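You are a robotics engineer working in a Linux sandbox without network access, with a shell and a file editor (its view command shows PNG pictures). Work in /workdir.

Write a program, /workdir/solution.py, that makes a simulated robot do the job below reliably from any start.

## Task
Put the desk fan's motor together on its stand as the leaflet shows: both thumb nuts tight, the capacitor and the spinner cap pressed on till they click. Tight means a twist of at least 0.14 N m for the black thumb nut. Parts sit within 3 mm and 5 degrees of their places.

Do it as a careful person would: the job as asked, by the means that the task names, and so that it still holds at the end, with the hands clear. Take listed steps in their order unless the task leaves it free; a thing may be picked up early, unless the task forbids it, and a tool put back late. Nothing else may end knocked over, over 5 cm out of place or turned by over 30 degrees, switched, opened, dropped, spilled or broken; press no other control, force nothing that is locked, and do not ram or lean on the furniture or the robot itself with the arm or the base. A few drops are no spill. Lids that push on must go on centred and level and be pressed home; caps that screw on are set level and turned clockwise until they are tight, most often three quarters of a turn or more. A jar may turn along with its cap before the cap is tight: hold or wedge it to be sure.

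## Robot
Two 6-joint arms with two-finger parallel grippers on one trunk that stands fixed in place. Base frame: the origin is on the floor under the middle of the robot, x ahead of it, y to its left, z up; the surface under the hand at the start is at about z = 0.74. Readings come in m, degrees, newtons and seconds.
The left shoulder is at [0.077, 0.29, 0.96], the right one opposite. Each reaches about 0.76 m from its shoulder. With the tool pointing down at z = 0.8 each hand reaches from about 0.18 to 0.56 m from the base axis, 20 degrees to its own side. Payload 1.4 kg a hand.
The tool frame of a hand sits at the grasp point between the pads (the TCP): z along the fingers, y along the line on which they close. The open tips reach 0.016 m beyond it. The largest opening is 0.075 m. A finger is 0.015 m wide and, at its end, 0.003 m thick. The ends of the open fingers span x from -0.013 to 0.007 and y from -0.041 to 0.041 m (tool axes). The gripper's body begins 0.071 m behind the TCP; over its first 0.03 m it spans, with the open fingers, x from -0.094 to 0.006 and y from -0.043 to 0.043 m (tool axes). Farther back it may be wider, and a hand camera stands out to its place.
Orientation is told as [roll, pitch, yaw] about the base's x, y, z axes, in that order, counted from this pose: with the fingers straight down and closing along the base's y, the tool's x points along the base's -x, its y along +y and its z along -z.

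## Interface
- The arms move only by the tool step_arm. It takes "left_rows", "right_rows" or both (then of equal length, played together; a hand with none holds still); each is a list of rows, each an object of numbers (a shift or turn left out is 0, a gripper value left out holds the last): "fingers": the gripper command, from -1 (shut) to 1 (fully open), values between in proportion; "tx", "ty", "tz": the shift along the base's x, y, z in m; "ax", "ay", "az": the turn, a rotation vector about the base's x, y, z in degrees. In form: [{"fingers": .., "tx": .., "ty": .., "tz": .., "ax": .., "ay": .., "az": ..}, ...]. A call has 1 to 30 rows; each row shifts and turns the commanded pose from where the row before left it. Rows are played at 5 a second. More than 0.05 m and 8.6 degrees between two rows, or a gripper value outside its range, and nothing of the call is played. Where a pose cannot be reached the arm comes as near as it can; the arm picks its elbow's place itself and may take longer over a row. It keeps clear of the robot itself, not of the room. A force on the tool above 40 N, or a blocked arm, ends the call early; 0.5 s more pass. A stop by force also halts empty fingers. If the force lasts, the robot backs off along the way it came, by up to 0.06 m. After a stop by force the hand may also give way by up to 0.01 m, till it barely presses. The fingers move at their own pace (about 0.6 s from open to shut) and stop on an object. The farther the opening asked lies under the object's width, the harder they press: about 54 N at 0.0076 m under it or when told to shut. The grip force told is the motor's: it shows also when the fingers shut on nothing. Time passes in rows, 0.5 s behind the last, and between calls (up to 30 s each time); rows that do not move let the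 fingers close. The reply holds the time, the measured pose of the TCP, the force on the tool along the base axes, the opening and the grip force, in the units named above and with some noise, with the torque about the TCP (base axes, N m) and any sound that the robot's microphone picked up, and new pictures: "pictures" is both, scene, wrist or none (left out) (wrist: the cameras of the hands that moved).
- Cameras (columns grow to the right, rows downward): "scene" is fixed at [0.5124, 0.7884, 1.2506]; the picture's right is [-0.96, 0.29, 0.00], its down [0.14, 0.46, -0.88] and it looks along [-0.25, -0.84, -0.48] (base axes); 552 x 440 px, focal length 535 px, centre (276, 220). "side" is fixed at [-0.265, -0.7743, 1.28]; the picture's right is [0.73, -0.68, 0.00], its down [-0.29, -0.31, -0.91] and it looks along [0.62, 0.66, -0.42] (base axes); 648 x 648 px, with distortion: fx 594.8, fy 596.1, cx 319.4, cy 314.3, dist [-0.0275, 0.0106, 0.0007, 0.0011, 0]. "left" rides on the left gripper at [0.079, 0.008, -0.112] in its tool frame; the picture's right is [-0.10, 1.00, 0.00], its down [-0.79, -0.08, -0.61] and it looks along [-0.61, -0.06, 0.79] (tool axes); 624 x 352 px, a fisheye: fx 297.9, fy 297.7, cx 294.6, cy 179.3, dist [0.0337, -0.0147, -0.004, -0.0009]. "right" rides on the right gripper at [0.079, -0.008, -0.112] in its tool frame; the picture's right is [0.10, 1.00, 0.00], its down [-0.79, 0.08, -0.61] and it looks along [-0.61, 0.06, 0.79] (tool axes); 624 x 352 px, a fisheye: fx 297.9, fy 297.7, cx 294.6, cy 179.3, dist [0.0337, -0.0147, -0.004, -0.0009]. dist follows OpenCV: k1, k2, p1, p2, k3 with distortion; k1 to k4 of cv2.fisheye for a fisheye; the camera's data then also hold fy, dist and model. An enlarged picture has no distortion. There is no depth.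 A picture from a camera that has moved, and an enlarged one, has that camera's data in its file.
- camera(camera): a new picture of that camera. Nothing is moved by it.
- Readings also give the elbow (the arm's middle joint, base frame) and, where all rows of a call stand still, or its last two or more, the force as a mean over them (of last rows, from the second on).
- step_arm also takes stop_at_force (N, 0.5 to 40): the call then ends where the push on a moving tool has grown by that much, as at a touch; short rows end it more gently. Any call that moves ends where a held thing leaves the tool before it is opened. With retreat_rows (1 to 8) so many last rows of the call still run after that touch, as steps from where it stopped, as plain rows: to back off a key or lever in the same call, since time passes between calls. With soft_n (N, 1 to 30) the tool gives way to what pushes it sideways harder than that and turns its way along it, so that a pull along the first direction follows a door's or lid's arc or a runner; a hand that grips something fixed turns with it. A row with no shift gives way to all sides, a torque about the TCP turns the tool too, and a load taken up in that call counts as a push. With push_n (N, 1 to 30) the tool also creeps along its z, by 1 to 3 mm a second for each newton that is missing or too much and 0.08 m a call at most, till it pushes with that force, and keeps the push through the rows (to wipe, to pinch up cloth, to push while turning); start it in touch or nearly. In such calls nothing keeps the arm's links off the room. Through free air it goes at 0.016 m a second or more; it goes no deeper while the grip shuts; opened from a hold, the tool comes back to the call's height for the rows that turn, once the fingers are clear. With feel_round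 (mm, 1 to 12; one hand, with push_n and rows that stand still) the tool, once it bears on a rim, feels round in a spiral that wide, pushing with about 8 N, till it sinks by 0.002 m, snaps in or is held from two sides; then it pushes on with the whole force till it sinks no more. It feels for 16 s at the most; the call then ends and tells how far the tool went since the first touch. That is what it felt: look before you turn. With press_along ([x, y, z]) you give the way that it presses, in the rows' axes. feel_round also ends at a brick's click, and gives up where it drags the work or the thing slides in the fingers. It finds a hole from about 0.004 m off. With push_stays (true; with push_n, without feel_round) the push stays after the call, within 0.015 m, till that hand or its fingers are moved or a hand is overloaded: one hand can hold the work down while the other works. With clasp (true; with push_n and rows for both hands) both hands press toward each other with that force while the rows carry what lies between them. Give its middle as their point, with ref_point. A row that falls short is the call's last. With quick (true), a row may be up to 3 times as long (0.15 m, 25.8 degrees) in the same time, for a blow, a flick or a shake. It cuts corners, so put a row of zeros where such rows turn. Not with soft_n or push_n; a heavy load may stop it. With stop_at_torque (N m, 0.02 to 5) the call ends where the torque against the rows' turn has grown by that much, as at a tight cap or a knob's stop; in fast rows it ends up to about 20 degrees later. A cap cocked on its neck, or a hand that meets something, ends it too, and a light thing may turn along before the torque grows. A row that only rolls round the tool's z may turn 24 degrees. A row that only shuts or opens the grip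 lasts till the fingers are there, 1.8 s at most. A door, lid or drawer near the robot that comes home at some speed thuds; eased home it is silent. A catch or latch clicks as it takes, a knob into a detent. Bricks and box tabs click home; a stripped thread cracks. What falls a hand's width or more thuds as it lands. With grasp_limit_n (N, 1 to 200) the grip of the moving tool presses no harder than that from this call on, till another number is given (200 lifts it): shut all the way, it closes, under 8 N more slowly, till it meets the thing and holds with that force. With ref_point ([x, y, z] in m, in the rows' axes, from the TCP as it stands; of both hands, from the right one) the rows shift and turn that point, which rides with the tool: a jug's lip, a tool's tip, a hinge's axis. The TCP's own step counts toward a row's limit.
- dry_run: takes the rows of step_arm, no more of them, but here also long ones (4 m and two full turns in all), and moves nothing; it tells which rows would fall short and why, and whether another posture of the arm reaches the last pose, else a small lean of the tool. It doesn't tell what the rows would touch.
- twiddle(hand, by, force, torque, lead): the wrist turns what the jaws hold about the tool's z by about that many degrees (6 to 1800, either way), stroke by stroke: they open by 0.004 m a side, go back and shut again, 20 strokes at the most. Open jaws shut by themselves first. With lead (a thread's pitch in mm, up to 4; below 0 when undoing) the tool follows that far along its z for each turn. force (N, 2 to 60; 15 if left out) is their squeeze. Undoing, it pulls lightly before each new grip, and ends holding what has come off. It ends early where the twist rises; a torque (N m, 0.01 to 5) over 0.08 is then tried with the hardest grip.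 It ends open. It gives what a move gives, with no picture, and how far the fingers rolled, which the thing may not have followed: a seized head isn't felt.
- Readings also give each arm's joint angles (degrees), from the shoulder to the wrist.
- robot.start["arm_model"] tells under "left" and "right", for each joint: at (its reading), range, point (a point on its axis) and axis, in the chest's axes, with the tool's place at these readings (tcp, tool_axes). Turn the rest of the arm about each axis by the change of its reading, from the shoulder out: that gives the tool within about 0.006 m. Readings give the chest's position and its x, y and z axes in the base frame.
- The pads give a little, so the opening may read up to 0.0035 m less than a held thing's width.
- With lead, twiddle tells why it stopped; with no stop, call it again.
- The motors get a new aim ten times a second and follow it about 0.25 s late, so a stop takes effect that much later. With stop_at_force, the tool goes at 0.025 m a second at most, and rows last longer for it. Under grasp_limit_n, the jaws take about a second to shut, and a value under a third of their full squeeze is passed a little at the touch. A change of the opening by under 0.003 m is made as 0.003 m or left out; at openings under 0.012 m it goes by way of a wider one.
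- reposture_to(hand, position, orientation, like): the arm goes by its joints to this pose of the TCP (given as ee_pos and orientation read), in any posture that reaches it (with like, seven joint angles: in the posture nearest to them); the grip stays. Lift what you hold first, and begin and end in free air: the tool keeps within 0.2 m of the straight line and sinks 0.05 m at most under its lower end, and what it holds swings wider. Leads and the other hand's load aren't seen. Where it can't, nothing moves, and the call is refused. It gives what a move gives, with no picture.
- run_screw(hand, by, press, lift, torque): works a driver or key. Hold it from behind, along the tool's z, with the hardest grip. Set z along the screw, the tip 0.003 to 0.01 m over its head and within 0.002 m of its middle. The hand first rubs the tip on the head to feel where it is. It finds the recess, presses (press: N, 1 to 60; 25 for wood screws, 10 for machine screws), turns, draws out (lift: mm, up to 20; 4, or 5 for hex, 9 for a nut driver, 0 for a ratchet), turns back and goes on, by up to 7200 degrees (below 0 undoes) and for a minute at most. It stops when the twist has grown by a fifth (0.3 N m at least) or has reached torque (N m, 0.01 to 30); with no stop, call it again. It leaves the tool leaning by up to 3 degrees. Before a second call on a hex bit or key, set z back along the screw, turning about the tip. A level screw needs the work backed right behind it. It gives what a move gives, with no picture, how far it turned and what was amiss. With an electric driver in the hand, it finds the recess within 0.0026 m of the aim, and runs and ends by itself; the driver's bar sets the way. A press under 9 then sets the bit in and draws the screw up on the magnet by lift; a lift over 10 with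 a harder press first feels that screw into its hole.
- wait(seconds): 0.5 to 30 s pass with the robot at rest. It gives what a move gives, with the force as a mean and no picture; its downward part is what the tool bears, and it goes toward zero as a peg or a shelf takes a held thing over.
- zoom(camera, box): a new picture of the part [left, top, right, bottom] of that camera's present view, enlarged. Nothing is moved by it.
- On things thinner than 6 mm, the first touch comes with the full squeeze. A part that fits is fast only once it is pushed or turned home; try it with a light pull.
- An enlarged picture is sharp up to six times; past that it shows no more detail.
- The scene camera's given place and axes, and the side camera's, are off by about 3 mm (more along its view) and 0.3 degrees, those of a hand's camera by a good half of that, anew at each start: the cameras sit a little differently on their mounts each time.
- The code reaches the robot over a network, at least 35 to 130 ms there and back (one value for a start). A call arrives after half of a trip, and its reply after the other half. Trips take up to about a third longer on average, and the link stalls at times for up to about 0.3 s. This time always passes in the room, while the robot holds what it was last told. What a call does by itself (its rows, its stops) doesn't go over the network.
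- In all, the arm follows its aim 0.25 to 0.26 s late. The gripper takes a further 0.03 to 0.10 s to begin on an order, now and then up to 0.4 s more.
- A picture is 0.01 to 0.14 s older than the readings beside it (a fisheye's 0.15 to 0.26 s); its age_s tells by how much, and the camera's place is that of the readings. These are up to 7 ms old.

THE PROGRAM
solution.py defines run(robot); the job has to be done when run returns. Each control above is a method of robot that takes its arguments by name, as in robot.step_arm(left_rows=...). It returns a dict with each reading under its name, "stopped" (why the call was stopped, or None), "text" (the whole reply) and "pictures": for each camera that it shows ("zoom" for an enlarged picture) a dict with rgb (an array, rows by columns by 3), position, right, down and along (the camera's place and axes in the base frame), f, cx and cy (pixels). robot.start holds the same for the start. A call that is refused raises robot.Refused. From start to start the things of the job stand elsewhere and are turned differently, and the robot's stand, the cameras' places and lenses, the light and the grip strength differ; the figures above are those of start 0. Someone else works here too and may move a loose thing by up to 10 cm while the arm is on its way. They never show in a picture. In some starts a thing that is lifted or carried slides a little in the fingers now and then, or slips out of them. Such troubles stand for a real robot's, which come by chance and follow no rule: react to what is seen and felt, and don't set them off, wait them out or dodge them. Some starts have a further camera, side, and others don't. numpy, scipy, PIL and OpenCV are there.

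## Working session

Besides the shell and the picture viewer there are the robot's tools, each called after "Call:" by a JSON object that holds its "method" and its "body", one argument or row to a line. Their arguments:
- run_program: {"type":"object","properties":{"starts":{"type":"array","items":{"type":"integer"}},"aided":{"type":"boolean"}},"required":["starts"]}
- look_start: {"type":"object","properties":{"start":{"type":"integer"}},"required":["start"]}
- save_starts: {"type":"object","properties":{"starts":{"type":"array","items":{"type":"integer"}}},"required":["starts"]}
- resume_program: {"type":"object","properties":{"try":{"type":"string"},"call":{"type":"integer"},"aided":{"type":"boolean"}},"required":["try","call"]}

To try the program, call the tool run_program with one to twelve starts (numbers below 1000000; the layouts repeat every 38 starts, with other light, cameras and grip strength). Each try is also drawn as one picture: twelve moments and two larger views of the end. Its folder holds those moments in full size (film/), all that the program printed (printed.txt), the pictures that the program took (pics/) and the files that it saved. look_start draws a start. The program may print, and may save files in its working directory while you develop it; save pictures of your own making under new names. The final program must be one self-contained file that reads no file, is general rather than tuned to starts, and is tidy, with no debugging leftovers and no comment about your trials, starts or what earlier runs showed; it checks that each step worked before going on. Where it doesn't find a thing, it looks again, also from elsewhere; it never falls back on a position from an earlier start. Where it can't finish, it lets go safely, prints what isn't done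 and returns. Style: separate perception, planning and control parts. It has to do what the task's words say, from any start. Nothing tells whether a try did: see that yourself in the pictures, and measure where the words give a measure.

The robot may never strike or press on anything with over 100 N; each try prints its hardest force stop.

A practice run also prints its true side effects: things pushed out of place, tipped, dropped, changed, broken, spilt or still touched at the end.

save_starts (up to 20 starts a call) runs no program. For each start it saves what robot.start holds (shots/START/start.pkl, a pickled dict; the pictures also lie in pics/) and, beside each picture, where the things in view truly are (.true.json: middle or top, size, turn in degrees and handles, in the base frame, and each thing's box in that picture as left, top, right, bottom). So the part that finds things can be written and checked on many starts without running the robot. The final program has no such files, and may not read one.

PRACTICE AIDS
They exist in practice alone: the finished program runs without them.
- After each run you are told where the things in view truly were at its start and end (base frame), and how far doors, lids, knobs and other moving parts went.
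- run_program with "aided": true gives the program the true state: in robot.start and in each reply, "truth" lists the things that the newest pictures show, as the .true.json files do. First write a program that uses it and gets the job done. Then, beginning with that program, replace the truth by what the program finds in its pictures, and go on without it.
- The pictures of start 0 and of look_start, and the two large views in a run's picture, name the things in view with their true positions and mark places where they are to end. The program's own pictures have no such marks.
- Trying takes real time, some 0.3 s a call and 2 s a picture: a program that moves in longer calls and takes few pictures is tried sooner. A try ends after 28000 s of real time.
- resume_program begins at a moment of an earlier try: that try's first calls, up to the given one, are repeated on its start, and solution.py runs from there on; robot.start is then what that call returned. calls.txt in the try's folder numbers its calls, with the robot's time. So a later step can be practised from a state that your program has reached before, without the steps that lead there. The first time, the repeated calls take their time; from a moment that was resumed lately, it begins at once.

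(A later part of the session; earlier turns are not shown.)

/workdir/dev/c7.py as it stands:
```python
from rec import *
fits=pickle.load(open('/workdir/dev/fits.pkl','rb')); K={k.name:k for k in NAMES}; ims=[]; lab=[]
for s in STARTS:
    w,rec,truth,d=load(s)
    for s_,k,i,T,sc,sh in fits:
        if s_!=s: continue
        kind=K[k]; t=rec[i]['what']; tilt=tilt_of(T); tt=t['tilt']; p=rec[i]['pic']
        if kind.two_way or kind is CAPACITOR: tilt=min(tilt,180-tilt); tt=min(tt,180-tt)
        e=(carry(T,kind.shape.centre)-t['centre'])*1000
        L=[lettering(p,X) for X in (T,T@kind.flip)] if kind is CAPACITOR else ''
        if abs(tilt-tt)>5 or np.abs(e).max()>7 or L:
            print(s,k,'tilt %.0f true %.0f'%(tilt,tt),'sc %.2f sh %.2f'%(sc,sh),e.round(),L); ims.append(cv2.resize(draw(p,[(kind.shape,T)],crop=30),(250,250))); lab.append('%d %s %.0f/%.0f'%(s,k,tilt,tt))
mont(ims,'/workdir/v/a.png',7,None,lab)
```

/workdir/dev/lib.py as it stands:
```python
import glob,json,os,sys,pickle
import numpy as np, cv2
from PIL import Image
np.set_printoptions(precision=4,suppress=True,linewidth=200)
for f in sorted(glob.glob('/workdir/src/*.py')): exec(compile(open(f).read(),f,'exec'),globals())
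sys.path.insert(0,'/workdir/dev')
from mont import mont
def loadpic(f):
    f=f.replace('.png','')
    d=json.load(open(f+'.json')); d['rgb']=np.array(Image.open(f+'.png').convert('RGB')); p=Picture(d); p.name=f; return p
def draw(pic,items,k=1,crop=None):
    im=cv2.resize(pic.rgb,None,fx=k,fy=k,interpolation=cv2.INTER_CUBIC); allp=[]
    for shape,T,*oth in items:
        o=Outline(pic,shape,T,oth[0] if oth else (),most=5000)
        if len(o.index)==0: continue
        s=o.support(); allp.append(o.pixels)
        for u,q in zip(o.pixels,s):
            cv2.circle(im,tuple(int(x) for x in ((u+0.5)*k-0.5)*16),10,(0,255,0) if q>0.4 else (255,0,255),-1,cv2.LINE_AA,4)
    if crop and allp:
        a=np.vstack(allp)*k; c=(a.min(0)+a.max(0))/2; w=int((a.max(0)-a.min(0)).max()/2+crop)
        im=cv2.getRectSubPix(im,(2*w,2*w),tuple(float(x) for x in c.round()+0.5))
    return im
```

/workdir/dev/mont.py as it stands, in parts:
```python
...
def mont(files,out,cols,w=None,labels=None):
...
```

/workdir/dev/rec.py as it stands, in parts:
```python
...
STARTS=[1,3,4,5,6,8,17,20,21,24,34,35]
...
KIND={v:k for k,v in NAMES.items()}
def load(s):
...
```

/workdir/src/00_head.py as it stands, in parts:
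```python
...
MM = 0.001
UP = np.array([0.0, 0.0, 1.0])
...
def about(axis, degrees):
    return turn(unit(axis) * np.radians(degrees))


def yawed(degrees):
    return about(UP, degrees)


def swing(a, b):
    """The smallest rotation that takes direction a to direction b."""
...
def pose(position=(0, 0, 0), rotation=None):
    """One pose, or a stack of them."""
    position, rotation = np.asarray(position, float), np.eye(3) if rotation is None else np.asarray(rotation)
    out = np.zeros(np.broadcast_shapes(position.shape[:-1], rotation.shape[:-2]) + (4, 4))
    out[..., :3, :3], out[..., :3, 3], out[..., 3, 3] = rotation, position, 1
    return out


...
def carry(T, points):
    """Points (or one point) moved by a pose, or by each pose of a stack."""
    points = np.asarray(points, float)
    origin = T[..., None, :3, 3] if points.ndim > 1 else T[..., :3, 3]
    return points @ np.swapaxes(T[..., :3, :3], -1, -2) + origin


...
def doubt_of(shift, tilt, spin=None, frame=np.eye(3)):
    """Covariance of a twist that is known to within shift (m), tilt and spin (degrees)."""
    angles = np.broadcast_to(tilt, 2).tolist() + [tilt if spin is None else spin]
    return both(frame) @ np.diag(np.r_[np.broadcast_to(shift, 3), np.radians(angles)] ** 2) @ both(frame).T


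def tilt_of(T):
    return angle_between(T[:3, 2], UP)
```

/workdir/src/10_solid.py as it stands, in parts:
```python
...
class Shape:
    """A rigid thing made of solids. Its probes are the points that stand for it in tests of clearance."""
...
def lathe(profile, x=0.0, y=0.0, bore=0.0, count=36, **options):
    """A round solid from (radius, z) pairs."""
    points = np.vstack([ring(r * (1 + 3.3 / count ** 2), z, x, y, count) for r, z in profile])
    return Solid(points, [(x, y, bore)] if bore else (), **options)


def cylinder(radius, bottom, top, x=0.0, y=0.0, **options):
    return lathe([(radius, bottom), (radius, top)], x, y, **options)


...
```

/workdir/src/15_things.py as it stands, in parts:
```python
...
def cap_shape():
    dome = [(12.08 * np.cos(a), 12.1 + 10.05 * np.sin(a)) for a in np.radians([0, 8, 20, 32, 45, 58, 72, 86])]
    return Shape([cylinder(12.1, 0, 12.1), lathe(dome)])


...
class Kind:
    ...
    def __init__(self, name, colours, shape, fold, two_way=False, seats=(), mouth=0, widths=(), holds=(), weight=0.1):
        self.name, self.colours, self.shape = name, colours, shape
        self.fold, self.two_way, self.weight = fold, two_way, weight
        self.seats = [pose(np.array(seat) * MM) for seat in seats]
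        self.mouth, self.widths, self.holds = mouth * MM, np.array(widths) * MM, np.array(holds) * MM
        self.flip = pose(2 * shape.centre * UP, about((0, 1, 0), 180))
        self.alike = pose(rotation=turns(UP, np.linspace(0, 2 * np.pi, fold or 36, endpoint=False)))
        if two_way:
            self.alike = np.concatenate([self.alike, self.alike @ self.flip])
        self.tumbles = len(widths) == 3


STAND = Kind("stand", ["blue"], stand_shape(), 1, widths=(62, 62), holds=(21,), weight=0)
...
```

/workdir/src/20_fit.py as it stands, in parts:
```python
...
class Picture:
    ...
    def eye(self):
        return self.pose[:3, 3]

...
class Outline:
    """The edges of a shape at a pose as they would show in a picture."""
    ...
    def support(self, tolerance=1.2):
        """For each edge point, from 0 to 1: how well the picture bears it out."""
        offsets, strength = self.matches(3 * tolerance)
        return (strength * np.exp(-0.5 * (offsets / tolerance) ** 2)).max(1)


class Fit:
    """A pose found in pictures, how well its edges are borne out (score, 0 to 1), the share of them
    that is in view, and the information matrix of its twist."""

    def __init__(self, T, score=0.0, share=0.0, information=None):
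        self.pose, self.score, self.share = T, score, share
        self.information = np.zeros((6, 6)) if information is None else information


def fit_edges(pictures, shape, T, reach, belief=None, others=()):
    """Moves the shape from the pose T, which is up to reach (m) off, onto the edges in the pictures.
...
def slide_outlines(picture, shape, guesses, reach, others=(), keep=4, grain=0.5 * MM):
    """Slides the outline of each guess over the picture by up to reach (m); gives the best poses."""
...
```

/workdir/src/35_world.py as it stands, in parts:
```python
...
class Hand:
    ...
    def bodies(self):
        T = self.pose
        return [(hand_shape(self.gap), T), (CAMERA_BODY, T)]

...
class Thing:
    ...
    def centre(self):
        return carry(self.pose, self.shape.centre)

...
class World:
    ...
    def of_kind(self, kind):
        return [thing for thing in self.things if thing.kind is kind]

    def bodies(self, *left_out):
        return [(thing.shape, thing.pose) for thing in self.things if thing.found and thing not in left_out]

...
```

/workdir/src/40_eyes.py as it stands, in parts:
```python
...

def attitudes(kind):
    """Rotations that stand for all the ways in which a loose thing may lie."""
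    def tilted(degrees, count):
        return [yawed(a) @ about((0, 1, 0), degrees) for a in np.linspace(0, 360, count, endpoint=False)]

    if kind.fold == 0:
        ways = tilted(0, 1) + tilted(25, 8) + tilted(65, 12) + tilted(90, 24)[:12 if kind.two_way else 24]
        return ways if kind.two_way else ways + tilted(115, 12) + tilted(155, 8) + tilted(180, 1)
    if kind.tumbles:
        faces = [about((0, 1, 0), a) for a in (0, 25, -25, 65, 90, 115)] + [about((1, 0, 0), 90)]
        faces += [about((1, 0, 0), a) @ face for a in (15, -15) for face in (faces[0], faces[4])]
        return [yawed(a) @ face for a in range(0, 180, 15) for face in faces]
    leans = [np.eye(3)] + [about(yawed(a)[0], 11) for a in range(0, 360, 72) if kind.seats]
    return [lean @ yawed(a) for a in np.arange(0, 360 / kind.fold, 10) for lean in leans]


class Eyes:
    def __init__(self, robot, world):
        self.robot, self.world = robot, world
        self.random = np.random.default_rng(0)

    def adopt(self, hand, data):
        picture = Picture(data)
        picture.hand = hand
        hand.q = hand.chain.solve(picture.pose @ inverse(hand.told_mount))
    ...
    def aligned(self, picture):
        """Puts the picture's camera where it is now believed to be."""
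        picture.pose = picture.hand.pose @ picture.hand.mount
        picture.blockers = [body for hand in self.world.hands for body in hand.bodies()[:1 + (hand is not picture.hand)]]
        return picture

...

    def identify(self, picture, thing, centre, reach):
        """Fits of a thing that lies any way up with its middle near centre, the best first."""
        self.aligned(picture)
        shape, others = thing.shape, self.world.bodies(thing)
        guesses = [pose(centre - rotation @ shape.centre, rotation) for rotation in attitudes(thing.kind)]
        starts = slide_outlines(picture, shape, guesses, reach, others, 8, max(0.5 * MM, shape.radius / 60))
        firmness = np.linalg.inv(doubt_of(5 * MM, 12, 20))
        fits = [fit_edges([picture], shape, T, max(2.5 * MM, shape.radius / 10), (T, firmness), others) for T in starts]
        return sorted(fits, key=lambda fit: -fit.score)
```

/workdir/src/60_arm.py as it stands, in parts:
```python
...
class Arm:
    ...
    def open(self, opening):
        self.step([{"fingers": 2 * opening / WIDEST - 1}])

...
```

View /workdir/v/a.png

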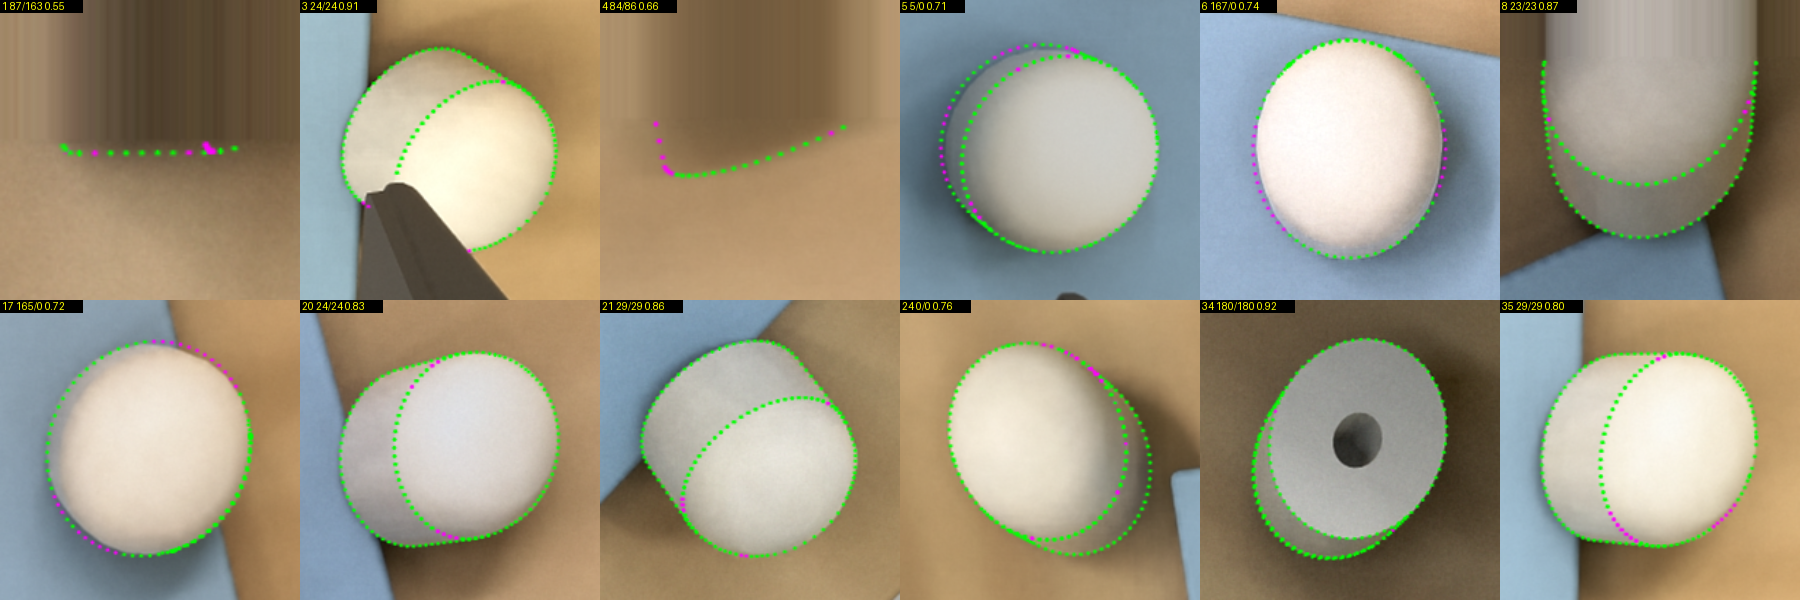

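```bash
cd /workdir; python3 - <<'E'
s=open('/workdir/src/15_things.py').read()
s=s.replace("Shape([cylinder(12.1, 0, 12.1), lathe(dome)])","Shape([cylinder(12.1, 0, 12.1, bore=3.3), lathe(dome)])")
s=s.replace("""        self.tumbles = len(widths) == 3
""","""        self.tumbles = len(widths) == 3
        self.sides = [about((0, 1, 0), 90)] * (self.tumbles or not fold) + [about((1, 0, 0), 90)] * bool(self.tumbles and fold)
""")
open('/workdir/src/15_things.py','w').write(s)
s=open('/workdir/src/20_fit.py').read()
s=s.replace('''        return (strength * np.exp(-0.5 * (offsets / tolerance) ** 2)).max(1)
''','''        return (strength * np.exp(-0.5 * (offsets / tolerance) ** 2)).max(1)

    def explained(self):
        """The length in pixels of the picture's edges that lie on the outline, less some for those that are missing."""
        canvas, support = np.zeros(self.picture.size[::-1], np.float32), self.support()
        halves = self.normals[:, ::-1] * (0.5, -0.5) * self.weights[:, None]
        for k in np.argsort(support):
            ends = np.round(4 * (self.pixels[k] + (halves[k], -halves[k]))).astype(int).tolist()
            cv2.line(canvas, *ends, float(support[k]) - 0.35, 2, shift=2)
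        return float(canvas.sum()) / 3
''')
open('/workdir/src/20_fit.py','w').write(s)
s=open('/workdir/src/40_eyes.py').read()
i=s.index('def attitudes'); j=s.index('class Eyes')
s=s[:i]+'''def attitudes(kind):
    """Rotations that stand for the ways in which a loose thing may lie: flat on a level, and leaning on something."""
    def spun(rotation, step):
        return [yawed(a) @ rotation for a in range(0, 180 if kind.two_way or kind.fold else 360, step)]

    def leaning(degrees, count):
        return [about(yawed(a)[0], degrees) for a in np.linspace(0, 360, count, endpoint=False)]

    lying = [way for side in kind.sides for way in spun(side, 15)]
    if kind.fold == 0:
        upright, tilted = [np.eye(3)], leaning(22, 8) + leaning(45, 10) + leaning(68, 12)
        if not kind.two_way:
            upright, tilted = upright + leaning(180, 1), tilted + leaning(115, 12) + leaning(155, 8)
        return upright + lying, tilted
    upright = [yawed(a) for a in np.arange(0, 360 / kind.fold, 10)]
    if kind.tumbles:
        faces = [about((0, 1, 0), a) for a in (25, -25, 65, 115)]
        faces += [about((1, 0, 0), a) @ face for a in (18, -18) for face in (np.eye(3), kind.sides[0])]
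        return upright + lying, [way for face in faces for way in spun(face, 15)]
    return upright, [lean @ way for way in upright for lean in leaning(11, 5) if kind.seats]


'''+s[j:]
i=s.index('    def identify')
s=s[:i]+'''    def identify(self, picture, thing, guess, reach):
        """The best fit of a thing that lies any way up, with its middle within reach of where the guess has it."""
        self.aligned(picture)
        shape, others = thing.shape, self.world.bodies(thing)
        centre, grain = carry(guess, shape.centre), max(0.5 * MM, shape.radius / 60)
        best, most = Fit(guess), 0.0
        for rotations, give, favour in zip(attitudes(thing.kind), (1.0, 12.0), (1.06, 1.0)):
            guesses = [pose(centre - rotation @ shape.centre, rotation) for rotation in rotations]
            starts = slide_outlines(picture, shape, guesses, reach, others, 4, grain) if guesses else []
            firmness = np.linalg.inv(doubt_of(5 * MM, give if thing.kind.seats else 3.0, 20))
            for T in starts + [guess]:
                believed = pose(T[:3, 3], min(rotations, key=lambda way: -np.sum(way * T[:3, :3]), default=T[:3, :3]))
                fit = fit_edges([picture], shape, T, max(1.5 * MM, shape.radius / 10), (believed, firmness), others)
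                merit = favour * Outline(picture, shape, fit.pose, others, 5000).explained() if fit.score else 0.0
                if merit > most:
                    best, most = fit, merit
        return best
'''
open('/workdir/src/40_eyes.py','w').write(s)
E
cat > dev/c2.py <<'E'
from rec import *
from multiprocessing import Pool
cv2.setNumThreads(1)
def job(s):
    out=[]
    w,rec,truth,d=load(s); e=Eyes(None,w); e.aligned=lambda p:p
    for i,r in enumerate(rec):
        if r['tag']!='zoom': continue
        t=r['what']; kind=KIND[t['name']]; th=w.of_kind(kind)[0]; p=r['pic']; c=np.array(t['centre'])
        if sys.argv[1:] and kind.name.split()[-1] not in sys.argv[1:]: continue
        f=e.identify(p,th,pose(c-kind.shape.centre,yawed(t['yaw'])),8*MM); out.append((s,kind.name,i,f.pose,f.score,f.share))
    return out
out=sum(Pool(2).map(job,STARTS),[])
pickle.dump(out,open('/workdir/dev/fits.pkl','wb'))
print(len(out),[(s,k,round(sc,2),round(float(sh),2)) for s,k,i,T,sc,sh in out if sc<0.6])
E
export OMP_NUM_THREADS=1; time python3 dev/c2.py; sed -i 's/if abs(tilt-tt)>5 or np.abs(e).max()>7 or L:/if abs(tilt-tt)>4 or np.abs(e).max()>(7 if kind is not BLADE else 16):/' dev/c7.py; python3 dev/c7.py
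```

```text
120 [(1, 'thumb nut', 0.6, 1.0), (1, 'thumb nut', 0.59, 0.94), (1, 'spinner cap', 0.56, 0.11), (3, 'thumb nut', 0.59, 1.0), (4, 'shell', 0.6, 0.67), (4, 'fan blade', 0.0, 0.0), (6, 'thumb nut', 0.56, 1.0), (6, 'spinner cap', 0.59, 0.56), (17, 'fan blade', 0.0, 0.0), (20, 'fan blade', 0.0, 0.0), (21, 'fan blade', 0.0, 0.0), (21, 'thumb nut', 0.59, 1.0), (21, 'bush', 0.37, 1.0), (24, 'fan blade', 0.0, 0.0), (34, 'fan blade', 0.0, 0.0), (35, 'fan blade', 0.0, 0.0)]
1 spinner cap tilt 90 true 163 sc 0.56 sh 0.11 [ 2.  0. -0.] 
4 fan blade tilt 0 true 0 sc 0.00 sh 0.00 [-18.  -2.   0.] 
6 spinner cap tilt 179 true 0 sc 0.59 sh 0.56 [ 1.  1. -9.] 
17 fan blade tilt 0 true 0 sc 0.00 sh 0.00 [-18.   2.   0.] 
20 thumb nut tilt 9 true 0 sc 0.82 sh 1.00 [ 2.  1. -2.] 
20 capacitor tilt 64 true 88 sc 0.63 sh 0.90 [0. 0. 1.] [0.31389901093180633, None]
21 fan blade tilt 0 true 0 sc 0.00 sh 0.00 [-18.   1.   0.] 
24 fan blade tilt 0 true 0 sc 0.00 sh 0.00 [-18.  -2.   0.] 
24 thumb nut tilt 2 true 0 sc 0.60 sh 1.00 [0. 2. 8.] 
34 fan blade tilt 0 true 0 sc 0.00 sh 0.00 [-18.  -4.   0.] 
35 fan blade tilt 0 true 0 sc 0.00 sh 0.00 [-18.  -3.   0.] 
real	1m50.866s
user	3m30.565s
sys	0m1.879s
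```

```bash
cd /workdir; python3 - <<'E'
s=open('/workdir/src/15_things.py').read()
s=s.replace("""        self.flip = pose(2 * shape.centre * UP, about((0, 1, 0), 180))
""","""        self.middle = shape.centre if fold == 1 else shape.centre * UP
        self.flip = pose(2 * self.middle * UP, about((0, 1, 0), 180))
""")
open('/workdir/src/15_things.py','w').write(s)
s=open('/workdir/src/40_eyes.py').read()
s=s.replace("""        shape, others = thing.shape, self.world.bodies(thing)
        centre, grain = carry(guess, shape.centre), max""","""        shape, middle, others = thing.shape, thing.kind.middle, self.world.bodies(thing)
        centre, grain = carry(guess, middle), max""").replace("pose(centre - rotation @ shape.centre, rotation)","pose(centre - rotation @ middle, rotation)")
open('/workdir/src/40_eyes.py','w').write(s)
s=open('/workdir/src/35_world.py').read()
s=s.replace("return carry(self.pose, self.shape.centre)","return carry(self.pose, self.kind.middle)")
open('/workdir/src/35_world.py','w').write(s)
E
sed -i 's/c-kind.shape.centre/c-kind.middle/' dev/c2.py; sed -i 's/carry(T,kind.shape.centre)/carry(T,kind.middle)/' dev/c7.py
cat > dev/c9.py <<'E'
from rec import *
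import lib
ims=[];lab=[]
fe=lib.fit_edges
for s,n in ((6,'white spinner cap'),(20,'yellow run capacitor')):
    w,rec,truth,d=load(s); e=Eyes(None,w); e.aligned=lambda p:p
    r=[r for r in rec if r['tag']=='zoom' and r['what']['name']==n][0]; t=r['what']; kind=KIND[n]; p=r['pic']; th=w.of_kind(kind)[0]
    def spy(*a):
        f=fe(*a); m=Outline(p,kind.shape,f.pose,w.bodies(th),5000).explained()
        ims.append(cv2.resize(draw(p,[(kind.shape,f.pose,w.bodies(th))],crop=30),(190,190))); lab.append('%.0f>%.0f s%.2f m%.0f z%.0f'%(tilt_of(a[2]),tilt_of(f.pose),f.score,m,carry(f.pose,kind.middle)[2]*1000)); return f
    lib.fit_edges=spy
    e.identify(p,th,pose(np.array(t['centre'])-kind.middle,yawed(t['yaw'])),8*MM)
mont(ims,'/workdir/v/a.png',10,None,lab)
E
python3 dev/c9.py
```

```text
(no output)
```

View /workdir/v/a.png

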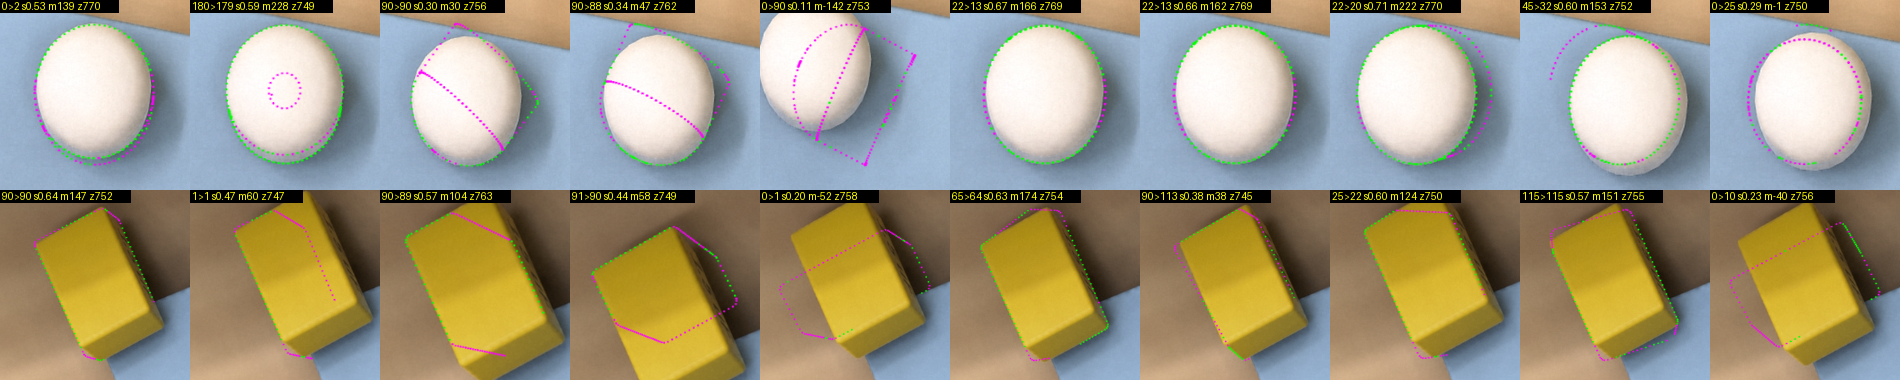

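```bash
cd /workdir; python3 - <<'E'
s=open('/workdir/src/40_eyes.py').read()
s=s.replace("for a in (18, -18) for face in (np.eye(3), kind.sides[0])]","for a in (18, -18) for face in (np.eye(3), kind.sides[0])]\n        faces += [about((1, 0, 0), a) @ kind.sides[0] for a in (38, -38)]")
i=s.index('        for rotations, give, favour in zip'); 
s=s[:i]+'''        for rotations, give, favour in zip(attitudes(thing.kind), (1.0, 12.0), (1.06, 1.0)):
            guesses = [pose(centre - rotation @ middle, rotation) for rotation in rotations]
            starts = slide_outlines(picture, shape, guesses, reach, others, 5, grain) if guesses else []
            firmness = np.linalg.inv(doubt_of(5 * MM, give if thing.kind.seats else 3.0, 20))
            for T in starts + [guess] * (give == 1.0 or tilt_of(guess) > 3):
                up = min(rotations, key=lambda way: -way[2] @ T[2, :3])[2]
                belief = pose(T[:3, 3], T[:3, :3] @ swing(up, T[2, :3])) if give == 1.0 else T, firmness
                fit = fit_edges([picture], shape, T, max(2 * MM, shape.radius / 8), belief, others)
                merit = favour * Outline(picture, shape, fit.pose, others, 5000).explained() if fit.score else 0.0
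                if merit > most:
                    best, most = fit, merit
        return best
'''
s=s.replace('''    leans = ''','''    leans = ''')
open('/workdir/src/40_eyes.py','w').write(s)
E
export OMP_NUM_THREADS=1; time python3 dev/c2.py; python3 dev/c7.py
```

```text
120 [(3, 'thumb nut', 0.58, 1.0), (4, 'shell', 0.58, 0.68), (21, 'thumb nut', 0.59, 1.0), (21, 'bush', 0.37, 1.0)]
1 spinner cap tilt 23 true 163 sc 0.67 sh 0.17 [ 2.  0. -0.] 
6 thumb nut tilt 12 true 0 sc 0.69 sh 1.00 [1. 1. 6.] 
6 spinner cap tilt 21 true 0 sc 0.71 sh 1.00 [ 2. -1. 12.] 
17 spinner cap tilt 7 true 0 sc 0.73 sh 0.80 [ 0.  1. -1.] 
20 thumb nut tilt 11 true 0 sc 0.77 sh 1.00 [0. 1. 6.] 
20 capacitor tilt 82 true 88 sc 0.70 sh 1.00 [-3.  0.  2.] [None, None]
24 thumb nut tilt 10 true 0 sc 0.70 sh 1.00 [-1.  1.  7.] 
real	2m13.319s
user	4m15.665s
sys	0m1.906s
```

```bash
cd /workdir; cat dev/x1.py; grep -l -i "nut" dev/*.py old/* 2>/dev/null; ls runs/024_start31 runs/028_start0; grep -n -A32 "^@guarded" runs/023_start31/solution.py 2>/dev/null | tail -40
```

```text
@guarded
def run(robot):
    job = begin(robot); w, e, P = job.world, job.eyes, job.planner; L, R = job.arms
    aided_survey(job); snapshot(job, 'survey')
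    st = w.stand; job.use(L)
    grasp = job.take(L, st, lambda load, width: Reach(None, 0, 0, 0), 200)
    say('grasp', grasp.cost, steepness(grasp.pose)); L.step([{}, {}, {}])
    T0 = L.hand.pose
    for k in range(4):
        L.glide(raised(L.hand.pose, 4 * MM)); L.step([{}, {}, {}], pictures='scene' if k == 3 else 'none'); tell_truth(STAND)
    e.measure(L.hand, st); e.measure(L.hand, w.boards[0], e.wide(L.hand))
    say('stand at', st.pose[:3, 3], tilt_of(st.pose))
    goal = pose((0.345, 0.02, TABLE + 8 * MM), yawed(heading(st.pose[:3, 0]) + 45))
    L.glide(goal @ inverse(st.local)); L.settle(goal @ inverse(st.local))
    L.glide(raised(goal, -9 * MM) @ inverse(st.local), 2 * MM); L.step([{}, {}, {}])
    job.let_go(L, ROOM, grasp.opening); T = st.pose
    w.place(st, ROOM, pose((*T[:2, 3], TABLE), yawed(heading(T[:3, 0]))), doubt_of((.003, .003, .0001), .02, 2))
    L.glide(raised(L.hand.pose, 40 * MM)); e.measure(L.hand, st)
    L.glide(raised(L.hand.pose, 60 * MM)); e.measure(L.hand, st); tell_truth(STAND); say(st.centre, heading(st.pose[:3, 0]))
    snapshot(job, 'moved')
    rng = np.random.default_rng(0)
    for k in range(10):
        T = shifted(L.hand.pose, rng.normal(size=3) * 2 * MM); say('target', k); L.settle(T, 0.2 * MM, tries=4)
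dev/c1.py
dev/c5.py
dev/e2.py
dev/e3.py
dev/harness.py
dev/ins.py
dev/m3.py
dev/m_cap.py
dev/m_parts.py
dev/rec.py
dev/summ2.py
dev/t_plan.py
dev/t_tab.py
dev/x4.py
runs/024_start31:
calls.txt
ck_after_blade.pkl
ck_held.pkl
ck_over.pkl
dev.txt
film
film.png
ov
pics
printed.txt
solution.py

runs/028_start0:
calls.txt
dev.txt
film
film.png
ov
pics
printed.txt
solution.py
1694:@guarded
1695-def run(robot):
1696-    now = dict(robot.start)
1697-    job = begin(robot, '/workdir/runs/022_start31/ck_nut_ready.pkl'); w, e, P = job.world, job.eyes, job.planner; L, R = job.arms
1698-    h = L.hand; nut = min(w.of_kind(NUT), key=lambda t: t.centre[1]); seat = min(NUT.seats, key=lambda T: np.linalg.norm((w.stand.pose @ T)[:2, 3] - h.base[:2]))
1699-    Dev.n = 334; L.step([{}]); L.lose_aim(); w.place(nut, w.stand, w.stand.pose @ seat, doubt_of(0.0005, 0.5))
1700-    def at(a, z): R_ = tool_rotation(a); return pose(carry(w.stand.pose @ seat, (0, 0, z + 0.009)) - R_ @ (0.001, 0, 0.010), R_)
1701-    L.glide(at(-70, 0.02)); e.measure(h, w.stand); e.measure(h, nut); L.glide(at(-70, 0.0)); L.settle(at(-70, 0.0), 0.001); snapshot(job, 'seated')
1702-    def report(tag, a, r):
1703-        t = min(truths(NUT), key=lambda t: np.linalg.norm(np.array(t['centre']) - nut.centre))
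1704-        say('STROKE', tag, a, t['yaw'], 'stand', truths(STAND)[0]['yaw'], 'off', twist_between(at(a, 0), h.pose) * SC, 'lag', np.degrees(L.aim - h.q), 'Mz', r['left_moment'][2], r['left_grasp_force'], 'crack' in L.text)
1705-    for force in (30, 200, 200, 200):
1706-        L.shut(force); report(force, -70, L.step([{}] * 3))
1707-        for a in (-72, -74, -77, -80, -85, -90, -100, -110, -120):
1708-            L.glide(at(a, 0), push=0.0); report(force, a, L.step([{}] * 2))
1709-        L.relax(); L.open(0.028); L.glide(at(-70, 0)); L.settle(at(-70, 0.0), 0.001)
```

```bash
cd /workdir; for r in 022_start31 028_start0 024_start31; do echo "== $r"; sed -n '/^@guarded/,$p' runs/$r/solution.py | cut -c1-260; done; grep STROKE runs/023_start31/dev.txt | cut -c1-170 | head -24
```

```text
== 022_start31
@guarded
def run(robot):
    job = begin(robot, '/workdir/runs/021_start31/ck_nut_on.pkl'); w, e, P = job.world, job.eyes, job.planner; L, R = job.arms
    h = L.hand; nut = h.load; seat = min(NUT.seats, key=lambda T: np.linalg.norm((w.stand.pose @ T)[:2, 3] - h.base[:2]))
    L.relax(); job.let_go(L, w.stand, 0.028); L.glide(raised(h.pose, 0.07))
    def at(a, z): R_ = tool_rotation(a); return pose(carry(w.stand.pose @ seat, (0, 0, z + 0.008)) - R_ @ (0.001, 0, 0.010), R_)
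    arc = np.arange(-58, -150, -11.25); L.travel(at(arc[0], 0.04)); e.measure(h, w.stand); e.measure(h, nut); z = 0.005
    L.glide(at(arc[0], z)); L.settle(at(arc[0], z), 0.001); snapshot(job, 'nut_ready')
    for k in range(34):
        L.shut(15); L.play(L.postures([at(a, z) for a in arc[1:]]), push=0.7, quick=True)
        t = min(truths(NUT), key=lambda t: np.linalg.norm(np.array(t['centre']) - nut.centre))
        say('STROKE', k, t['yaw'], t['foot_top_z'], 'stand', truths(STAND)[0]['yaw'], 'off', twist_between(at(arc[-1], z), h.pose) * SC, 'lag', np.degrees(L.aim - h.q), 'gap', h.gap)
        z = t['foot_top_z'][0] - 0.811
        L.open(0.028); L.play(L.postures([at(a, z) for a in arc[-2::-1]]), quick=True)
        say('BACK', twist_between(at(arc[0], z), h.pose) * SC)
        if k % 4 == 0: e.measure(h, nut); say('NUT', nut.local[:3, 3] * 1000)
== 028_start0
@guarded
def run(robot):
    job = begin(robot, '/workdir/runs/025_start0/ck_held.pkl'); w, e, P = job.world, job.eyes, job.planner; L, R = job.arms; one = lambda k: w.of_kind(k)[0]
    th = one(CAPACITOR); h = L.hand; r = P.seating(h, th, CAPACITOR.seats[0], th.local, 0.036); s = Seating(L, e, CAPACITOR.seats[0], None); s.choose(r.pose); s.opening = r.opening
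    L.travel(s.goal(0.02)); s.look()
    for k in range(12):
        L.glide(s.goal(0.016), 6 * MM, push=0.0); 
        if k % 3 == 0: s.look()
        sx, sy = (1, -1)[k % 2], (1, -1)[k // 2 % 2]   # wall is at -sx, -sy
        ax, ay = 5 * sy, -10 * sx
        F = lambda fx, fy, fz: s.stand.pose[:3, :3] @ (-sx * fx, -sy * fy, -fz)
        go = lambda way, f: L.play(L.postures([tipped(s, z * MM, (sx * x, sy * y, 0), a * ax, b * ay) for z, x, y, a, b in way]), push=f)
        L.glide(tipped(s, 0.013, (2 * sx, 2 * sy, 0), ax, ay), 4 * MM)
        L.settle(tipped(s, 0.013, (2 * sx, 2 * sy, 0), ax, ay), 1.2 * MM, th.local[:3, 3], 2); tell(s, 'over')
        go([(10, 2, 2, 1, 1), (8, 2, 2, 1, 1), (6.5, 2, 2, 1, 1)], F(0, 0, 0.8)); tell(s, 'down')
        go([(6.5, 0, 0, 1, 1), (6.5, -2, -2, 1, 1), (6, -2, -2, 1, 1), (6, -2, -2, .6, 1), (6, -2, -2, .3, 1), (6, -2, -1.5, 0, 1), (5, -2, -1, 0, .7), (5, -2, -1, 0, .4), (4, -2, -1, 0, .2), (4, -1.5, -1, 0, 0)], F(1.2, 1.0, 1.5)); tell(s, 'righted')
        L.glide(s.goal(0.002), 3 * MM, push=2.5); tell(s, 'RESULT sunk %d %d' % (sx, sy)); tell_truth(CAPACITOR)
== 024_start31
@guarded
def run(robot):
    if robot.start['time_s'] == 0:
        job = begin(robot); w, e, P = job.world, job.eyes, job.planner; L, R = job.arms; one = lambda k: w.of_kind(k)[0]
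        aided_survey(job); snapshot(job, 'survey')
        s = fetch(job, L, one(CAPACITOR), CAPACITOR.seats[0]); snapshot(job, 'held')
        try: s.lower(0.0025)
        except Setback as x: say(x)
        snapshot(job, 'over'); tell_truth(CAPACITOR); pressing(job, s, L); release(job, s); snapshot(job, 'after_cap')
        return
    job = begin(robot, '/workdir/runs/017_start31/ck_after_shell.pkl'); w, e, P = job.world, job.eyes, job.planner; L, R = job.arms; one = lambda k: w.of_kind(k)[0]
    s = fetch(job, R, one(BLADE), BLADE.seats[0], guide=one(ROTOR)); s.lower(0); release(job, s); snapshot(job, 'after_blade')
    s = fetch(job, L, one(CAP), CAP.seats[0], guide=one(ROTOR)); snapshot(job, 'held')
    try: s.lower(0.004)
    except Setback as x: say(x)
    snapshot(job, 'over'); pressing(job, s, L); release(job, s)
[342 608] STROKE 30 -70 14.0 stand -47.0 off [-0.04  0.07 -0.82  0.   -0.05  0.06] lag [ 0.2   0.64 -0.46 -0.09  0.01 -0.01] Mz 0.05 30.6 False
[344 610] STROKE 30 -72 13.0 stand -47.0 off [-0.11 -0.05 -0.46 -0.13 -0.11  0.86] lag [ 0.28 -0.58  0.16  0.3   0.04 -1.03] Mz 0.13 31.2 False
[346 612] STROKE 30 -74 13.0 stand -47.0 off [-0.37  0.   -0.43  0.    0.04  1.26] lag [ 0.29 -0.79  0.51  0.16  0.02 -1.42] Mz 0.15 31.3 False
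[348 614] STROKE 30 -77 12.0 stand -47.0 off [-0.52  0.33 -0.48 -0.23 -0.03  0.95] lag [ 0.33 -0.46 -0.06  0.2   0.15 -1.07] Mz 0.16 31.3 False
[350 616] STROKE 30 -80 12.0 stand -47.0 off [-0.28  0.16 -0.5  -0.21  0.08  1.14] lag [ 0.37 -0.67  0.31  0.34  0.41 -1.23] Mz 0.12 31.2 False
[352 618] STROKE 30 -85 12.0 stand -47.0 off [-0.11  0.33 -0.51 -0.15  0.12  0.84] lag [ 0.36 -0.72  0.4  -0.15  0.38 -0.92] Mz 0.09 30.5 False
[354 620] STROKE 30 -90 12.0 stand -47.0 off [ 0.44  0.07 -0.39  0.   -0.03  0.64] lag [ 0.29 -0.83  0.59 -0.23  0.17 -0.8 ] Mz 0.05 29.3 False
[356 623] STROKE 30 -100 12.0 stand -47.0 off [ 0.05 -0.98 -0.51 -0.32  0.04  0.52] lag [ 0.25 -0.74  0.47 -0.03  0.27 -0.72] Mz 0.05 30.3 False
[358 625] STROKE 30 -110 7.0 stand -47.0 off [ 0.23 -1.31 -0.41 -0.51 -0.18  1.62] lag [ 0.26 -0.71  0.45  0.26  0.45 -1.81] Mz 0.18 31.8 False
[360 628] STROKE 30 -120 0.0 stand -47.0 off [ 0.18 -1.33 -0.51 -0.78 -0.34  1.92] lag [ 0.27 -0.49  0.05  0.74  0.54 -2.11] Mz 0.25 32.5 False
[366 636] STROKE 200 -70 -1.0 stand -47.0 off [-0.1  -0.36  0.59 -0.09 -0.09  0.12] lag [ 0.02  0.09 -0.42  0.26  0.21  0.13] Mz -0.02 52.0 False
[368 638] STROKE 200 -72 -1.0 stand -47.0 off [-0.02 -0.54  0.53 -0.25 -0.14  1.46] lag [ 0.31 -0.56  0.38 -0.03  0.11 -1.6 ] Mz 0.22 51.9 False
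[370 640] STROKE 200 -74 -2.0 stand -47.0 off [-0.19 -0.37  0.58 -0.19 -0.13  2.06] lag [ 0.35 -0.63  0.51  0.07  0.27 -2.16] Mz 0.26 51.9 False
[372 642] STROKE 200 -77 -4.0 stand -47.0 off [ 0.05 -0.53  0.49 -0.36 -0.17  2.35] lag [ 0.41 -0.6   0.46  0.02  0.37 -2.4 ] Mz 0.3 51.6 False
[374 644] STROKE 200 -80 -7.0 stand -47.0 off [ 0.1  -0.5   0.52 -0.41 -0.26  2.45] lag [ 0.4  -0.52  0.33  0.17  0.34 -2.5 ] Mz 0.29 52.1 False
[376 646] STROKE 200 -85 -11.0 stand -47.0 off [ 0.17 -0.62  0.48 -0.51 -0.13  2.64] lag [ 0.46 -0.63  0.55  0.04  0.5  -2.64] Mz 0.38 51.7 False
[378 648] STROKE 200 -90 -15.0 stand -47.0 off [ 0.34 -0.75  0.58 -0.58 -0.17  2.73] lag [ 0.46 -0.64  0.59  0.08  0.53 -2.72] Mz 0.38 51.5 False
[380 651] STROKE 200 -100 -18.0 stand -47.0 off [ 0.55 -0.22  0.49 -0.57 -0.26  2.92] lag [ 0.48 -0.61  0.51  0.2   0.45 -2.9 ] Mz 0.36 51.9 False
[382 653] STROKE 200 -110 -19.0 stand -47.0 off [ 0.75  0.63  0.39 -0.57 -0.05  1.81] lag [ 0.55 -0.53  0.35  0.13  0.59 -1.72] Mz 0.24 52.4 False
[384 656] STROKE 200 -120 -19.0 stand -47.0 off [ 0.88 -0.38  0.38 -0.19 -0.17  0.72] lag [ 0.28 -0.72  0.6  -0.11  0.22 -0.9 ] Mz 0.03 52.0 False
[390 664] STROKE 200 -70 -19.0 stand -47.0 off [ 0.07 -0.29 -0.82  0.01 -0.05 -0.06] lag [-0.03 -0.67 -0.08  0.18  0.14  0.28] Mz -0.05 52.0 False
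[392 666] STROKE 200 -72 -19.0 stand -47.0 off [ 0.29 -0.35 -0.76 -0.25 -0.04  0.65] lag [ 0.32 -0.68  0.3   0.3   0.17 -0.8 ] Mz 0.09 51.6 False
[394 668] STROKE 200 -74 -19.0 stand -47.0 off [ 0.09 -0.3  -0.79 -0.14 -0.01  0.32] lag [ 0.29 -0.7   0.31  0.43  0.31 -0.53] Mz 0.06 52.3 False
[396 670] STROKE 200 -77 -19.0 stand -47.0 off [ 0.47 -0.07 -0.88 -0.31  0.05  0.34] lag [ 0.37 -0.68  0.27  0.08  0.48 -0.44] Mz 0.01 51.8 False
```

```bash
cd /workdir; grep -c heard runs/023_start31/dev.txt; grep STROKE runs/023_start31/dev.txt | cut -c1-170 | tail -16 | awk '{print $4,$5,$6,$8,$(NF-2),$(NF-1)}' | tr '\n' ';'; echo; grep -h -A14 "^def tipped\|^def pressing" runs/028_start0/solution.py runs/024_start31/solution.py | cut -c1-240 | grep -v "^@\|^def run" | head -30; cat runs/023_start31/printed.txt | tail -5
```

```text
0
200 -80 -19.0 -47.0 -0.02 51.8;200 -85 -19.0 -47.0 0.02 51.9;200 -90 -19.0 -47.0 0.28 52.1;200 -100 -21.0 -47.0 0.38 52.7;200 -110 -22.0 -47.0 0.28 51.9;200 -120 -22.0 -47.0 0.14 51.9;200 -70 -22.0 -47.0 -0.02 51.8;200 -72 -22.0 -47.0 0.16 51.8;200 -74 -22.0 -47.0 0.12 51.9;200 -77 -22.0 -47.0 0.08 51.8;200 -80 -22.0 -47.0 0.08 52.0;200 -85 -22.0 -47.0 -0.02 52.0;200 -90 -22.0 -47.0 0.13 51.6;200 -100 -23.0 -47.0 0.39 52.2;200 -110 -23.0 -47.0 0.34 52.3;200 -120 -24.0 -47.0 0.12 52.1;
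def tipped(s, height, shift, ax, ay):
    T = s.goal(height); S = s.stand.pose; R = S[:3, :3]
    pivot = carry(S @ raised(s.placed, height), (0, 0, 0))
    return pose(pivot + R @ (np.array(shift) * MM), R @ turn(np.radians([ax, ay, 0])) @ R.T) @ pose(-pivot) @ T
    job = begin(robot, '/workdir/runs/025_start0/ck_held.pkl'); w, e, P = job.world, job.eyes, job.planner; L, R = job.arms; one = lambda k: w.of_kind(k)[0]
    th = one(CAPACITOR); h = L.hand; r = P.seating(h, th, CAPACITOR.seats[0], th.local, 0.036); s = Seating(L, e, CAPACITOR.seats[0], None); s.choose(r.pose); s.opening = r.opening
    L.travel(s.goal(0.02)); s.look()
    for k in range(12):
        L.glide(s.goal(0.016), 6 * MM, push=0.0); 
        if k % 3 == 0: s.look()
        sx, sy = (1, -1)[k % 2], (1, -1)[k // 2 % 2]   # wall is at -sx, -sy
        ax, ay = 5 * sy, -10 * sx
        F = lambda fx, fy, fz: s.stand.pose[:3, :3] @ (-sx * fx, -sy * fy, -fz)
--
def pressing(job, s, arm):
    q = arm.postures(s.goal(s.height()))
    for n in (3, 6, 10, 14, 18, 22, 27, 32, 37):
        arm.press(q, n); tell(s, 'press %d' % n); tell_truth(s.thing.kind)
        if 'click' in arm.text: break
    if robot.start['time_s'] == 0:
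        job = begin(robot); w, e, P = job.world, job.eyes, job.planner; L, R = job.arms; one = lambda k: w.of_kind(k)[0]
        aided_survey(job); snapshot(job, 'survey')
        s = fetch(job, L, one(CAPACITOR), CAPACITOR.seats[0]); snapshot(job, 'held')
        try: s.lower(0.0025)
        except Setback as x: say(x)
        snapshot(job, 'over'); tell_truth(CAPACITOR); pressing(job, s, L); release(job, s); snapshot(job, 'after_cap')
        return
calls 435 sim 717.6 real 786 cpu 6
```

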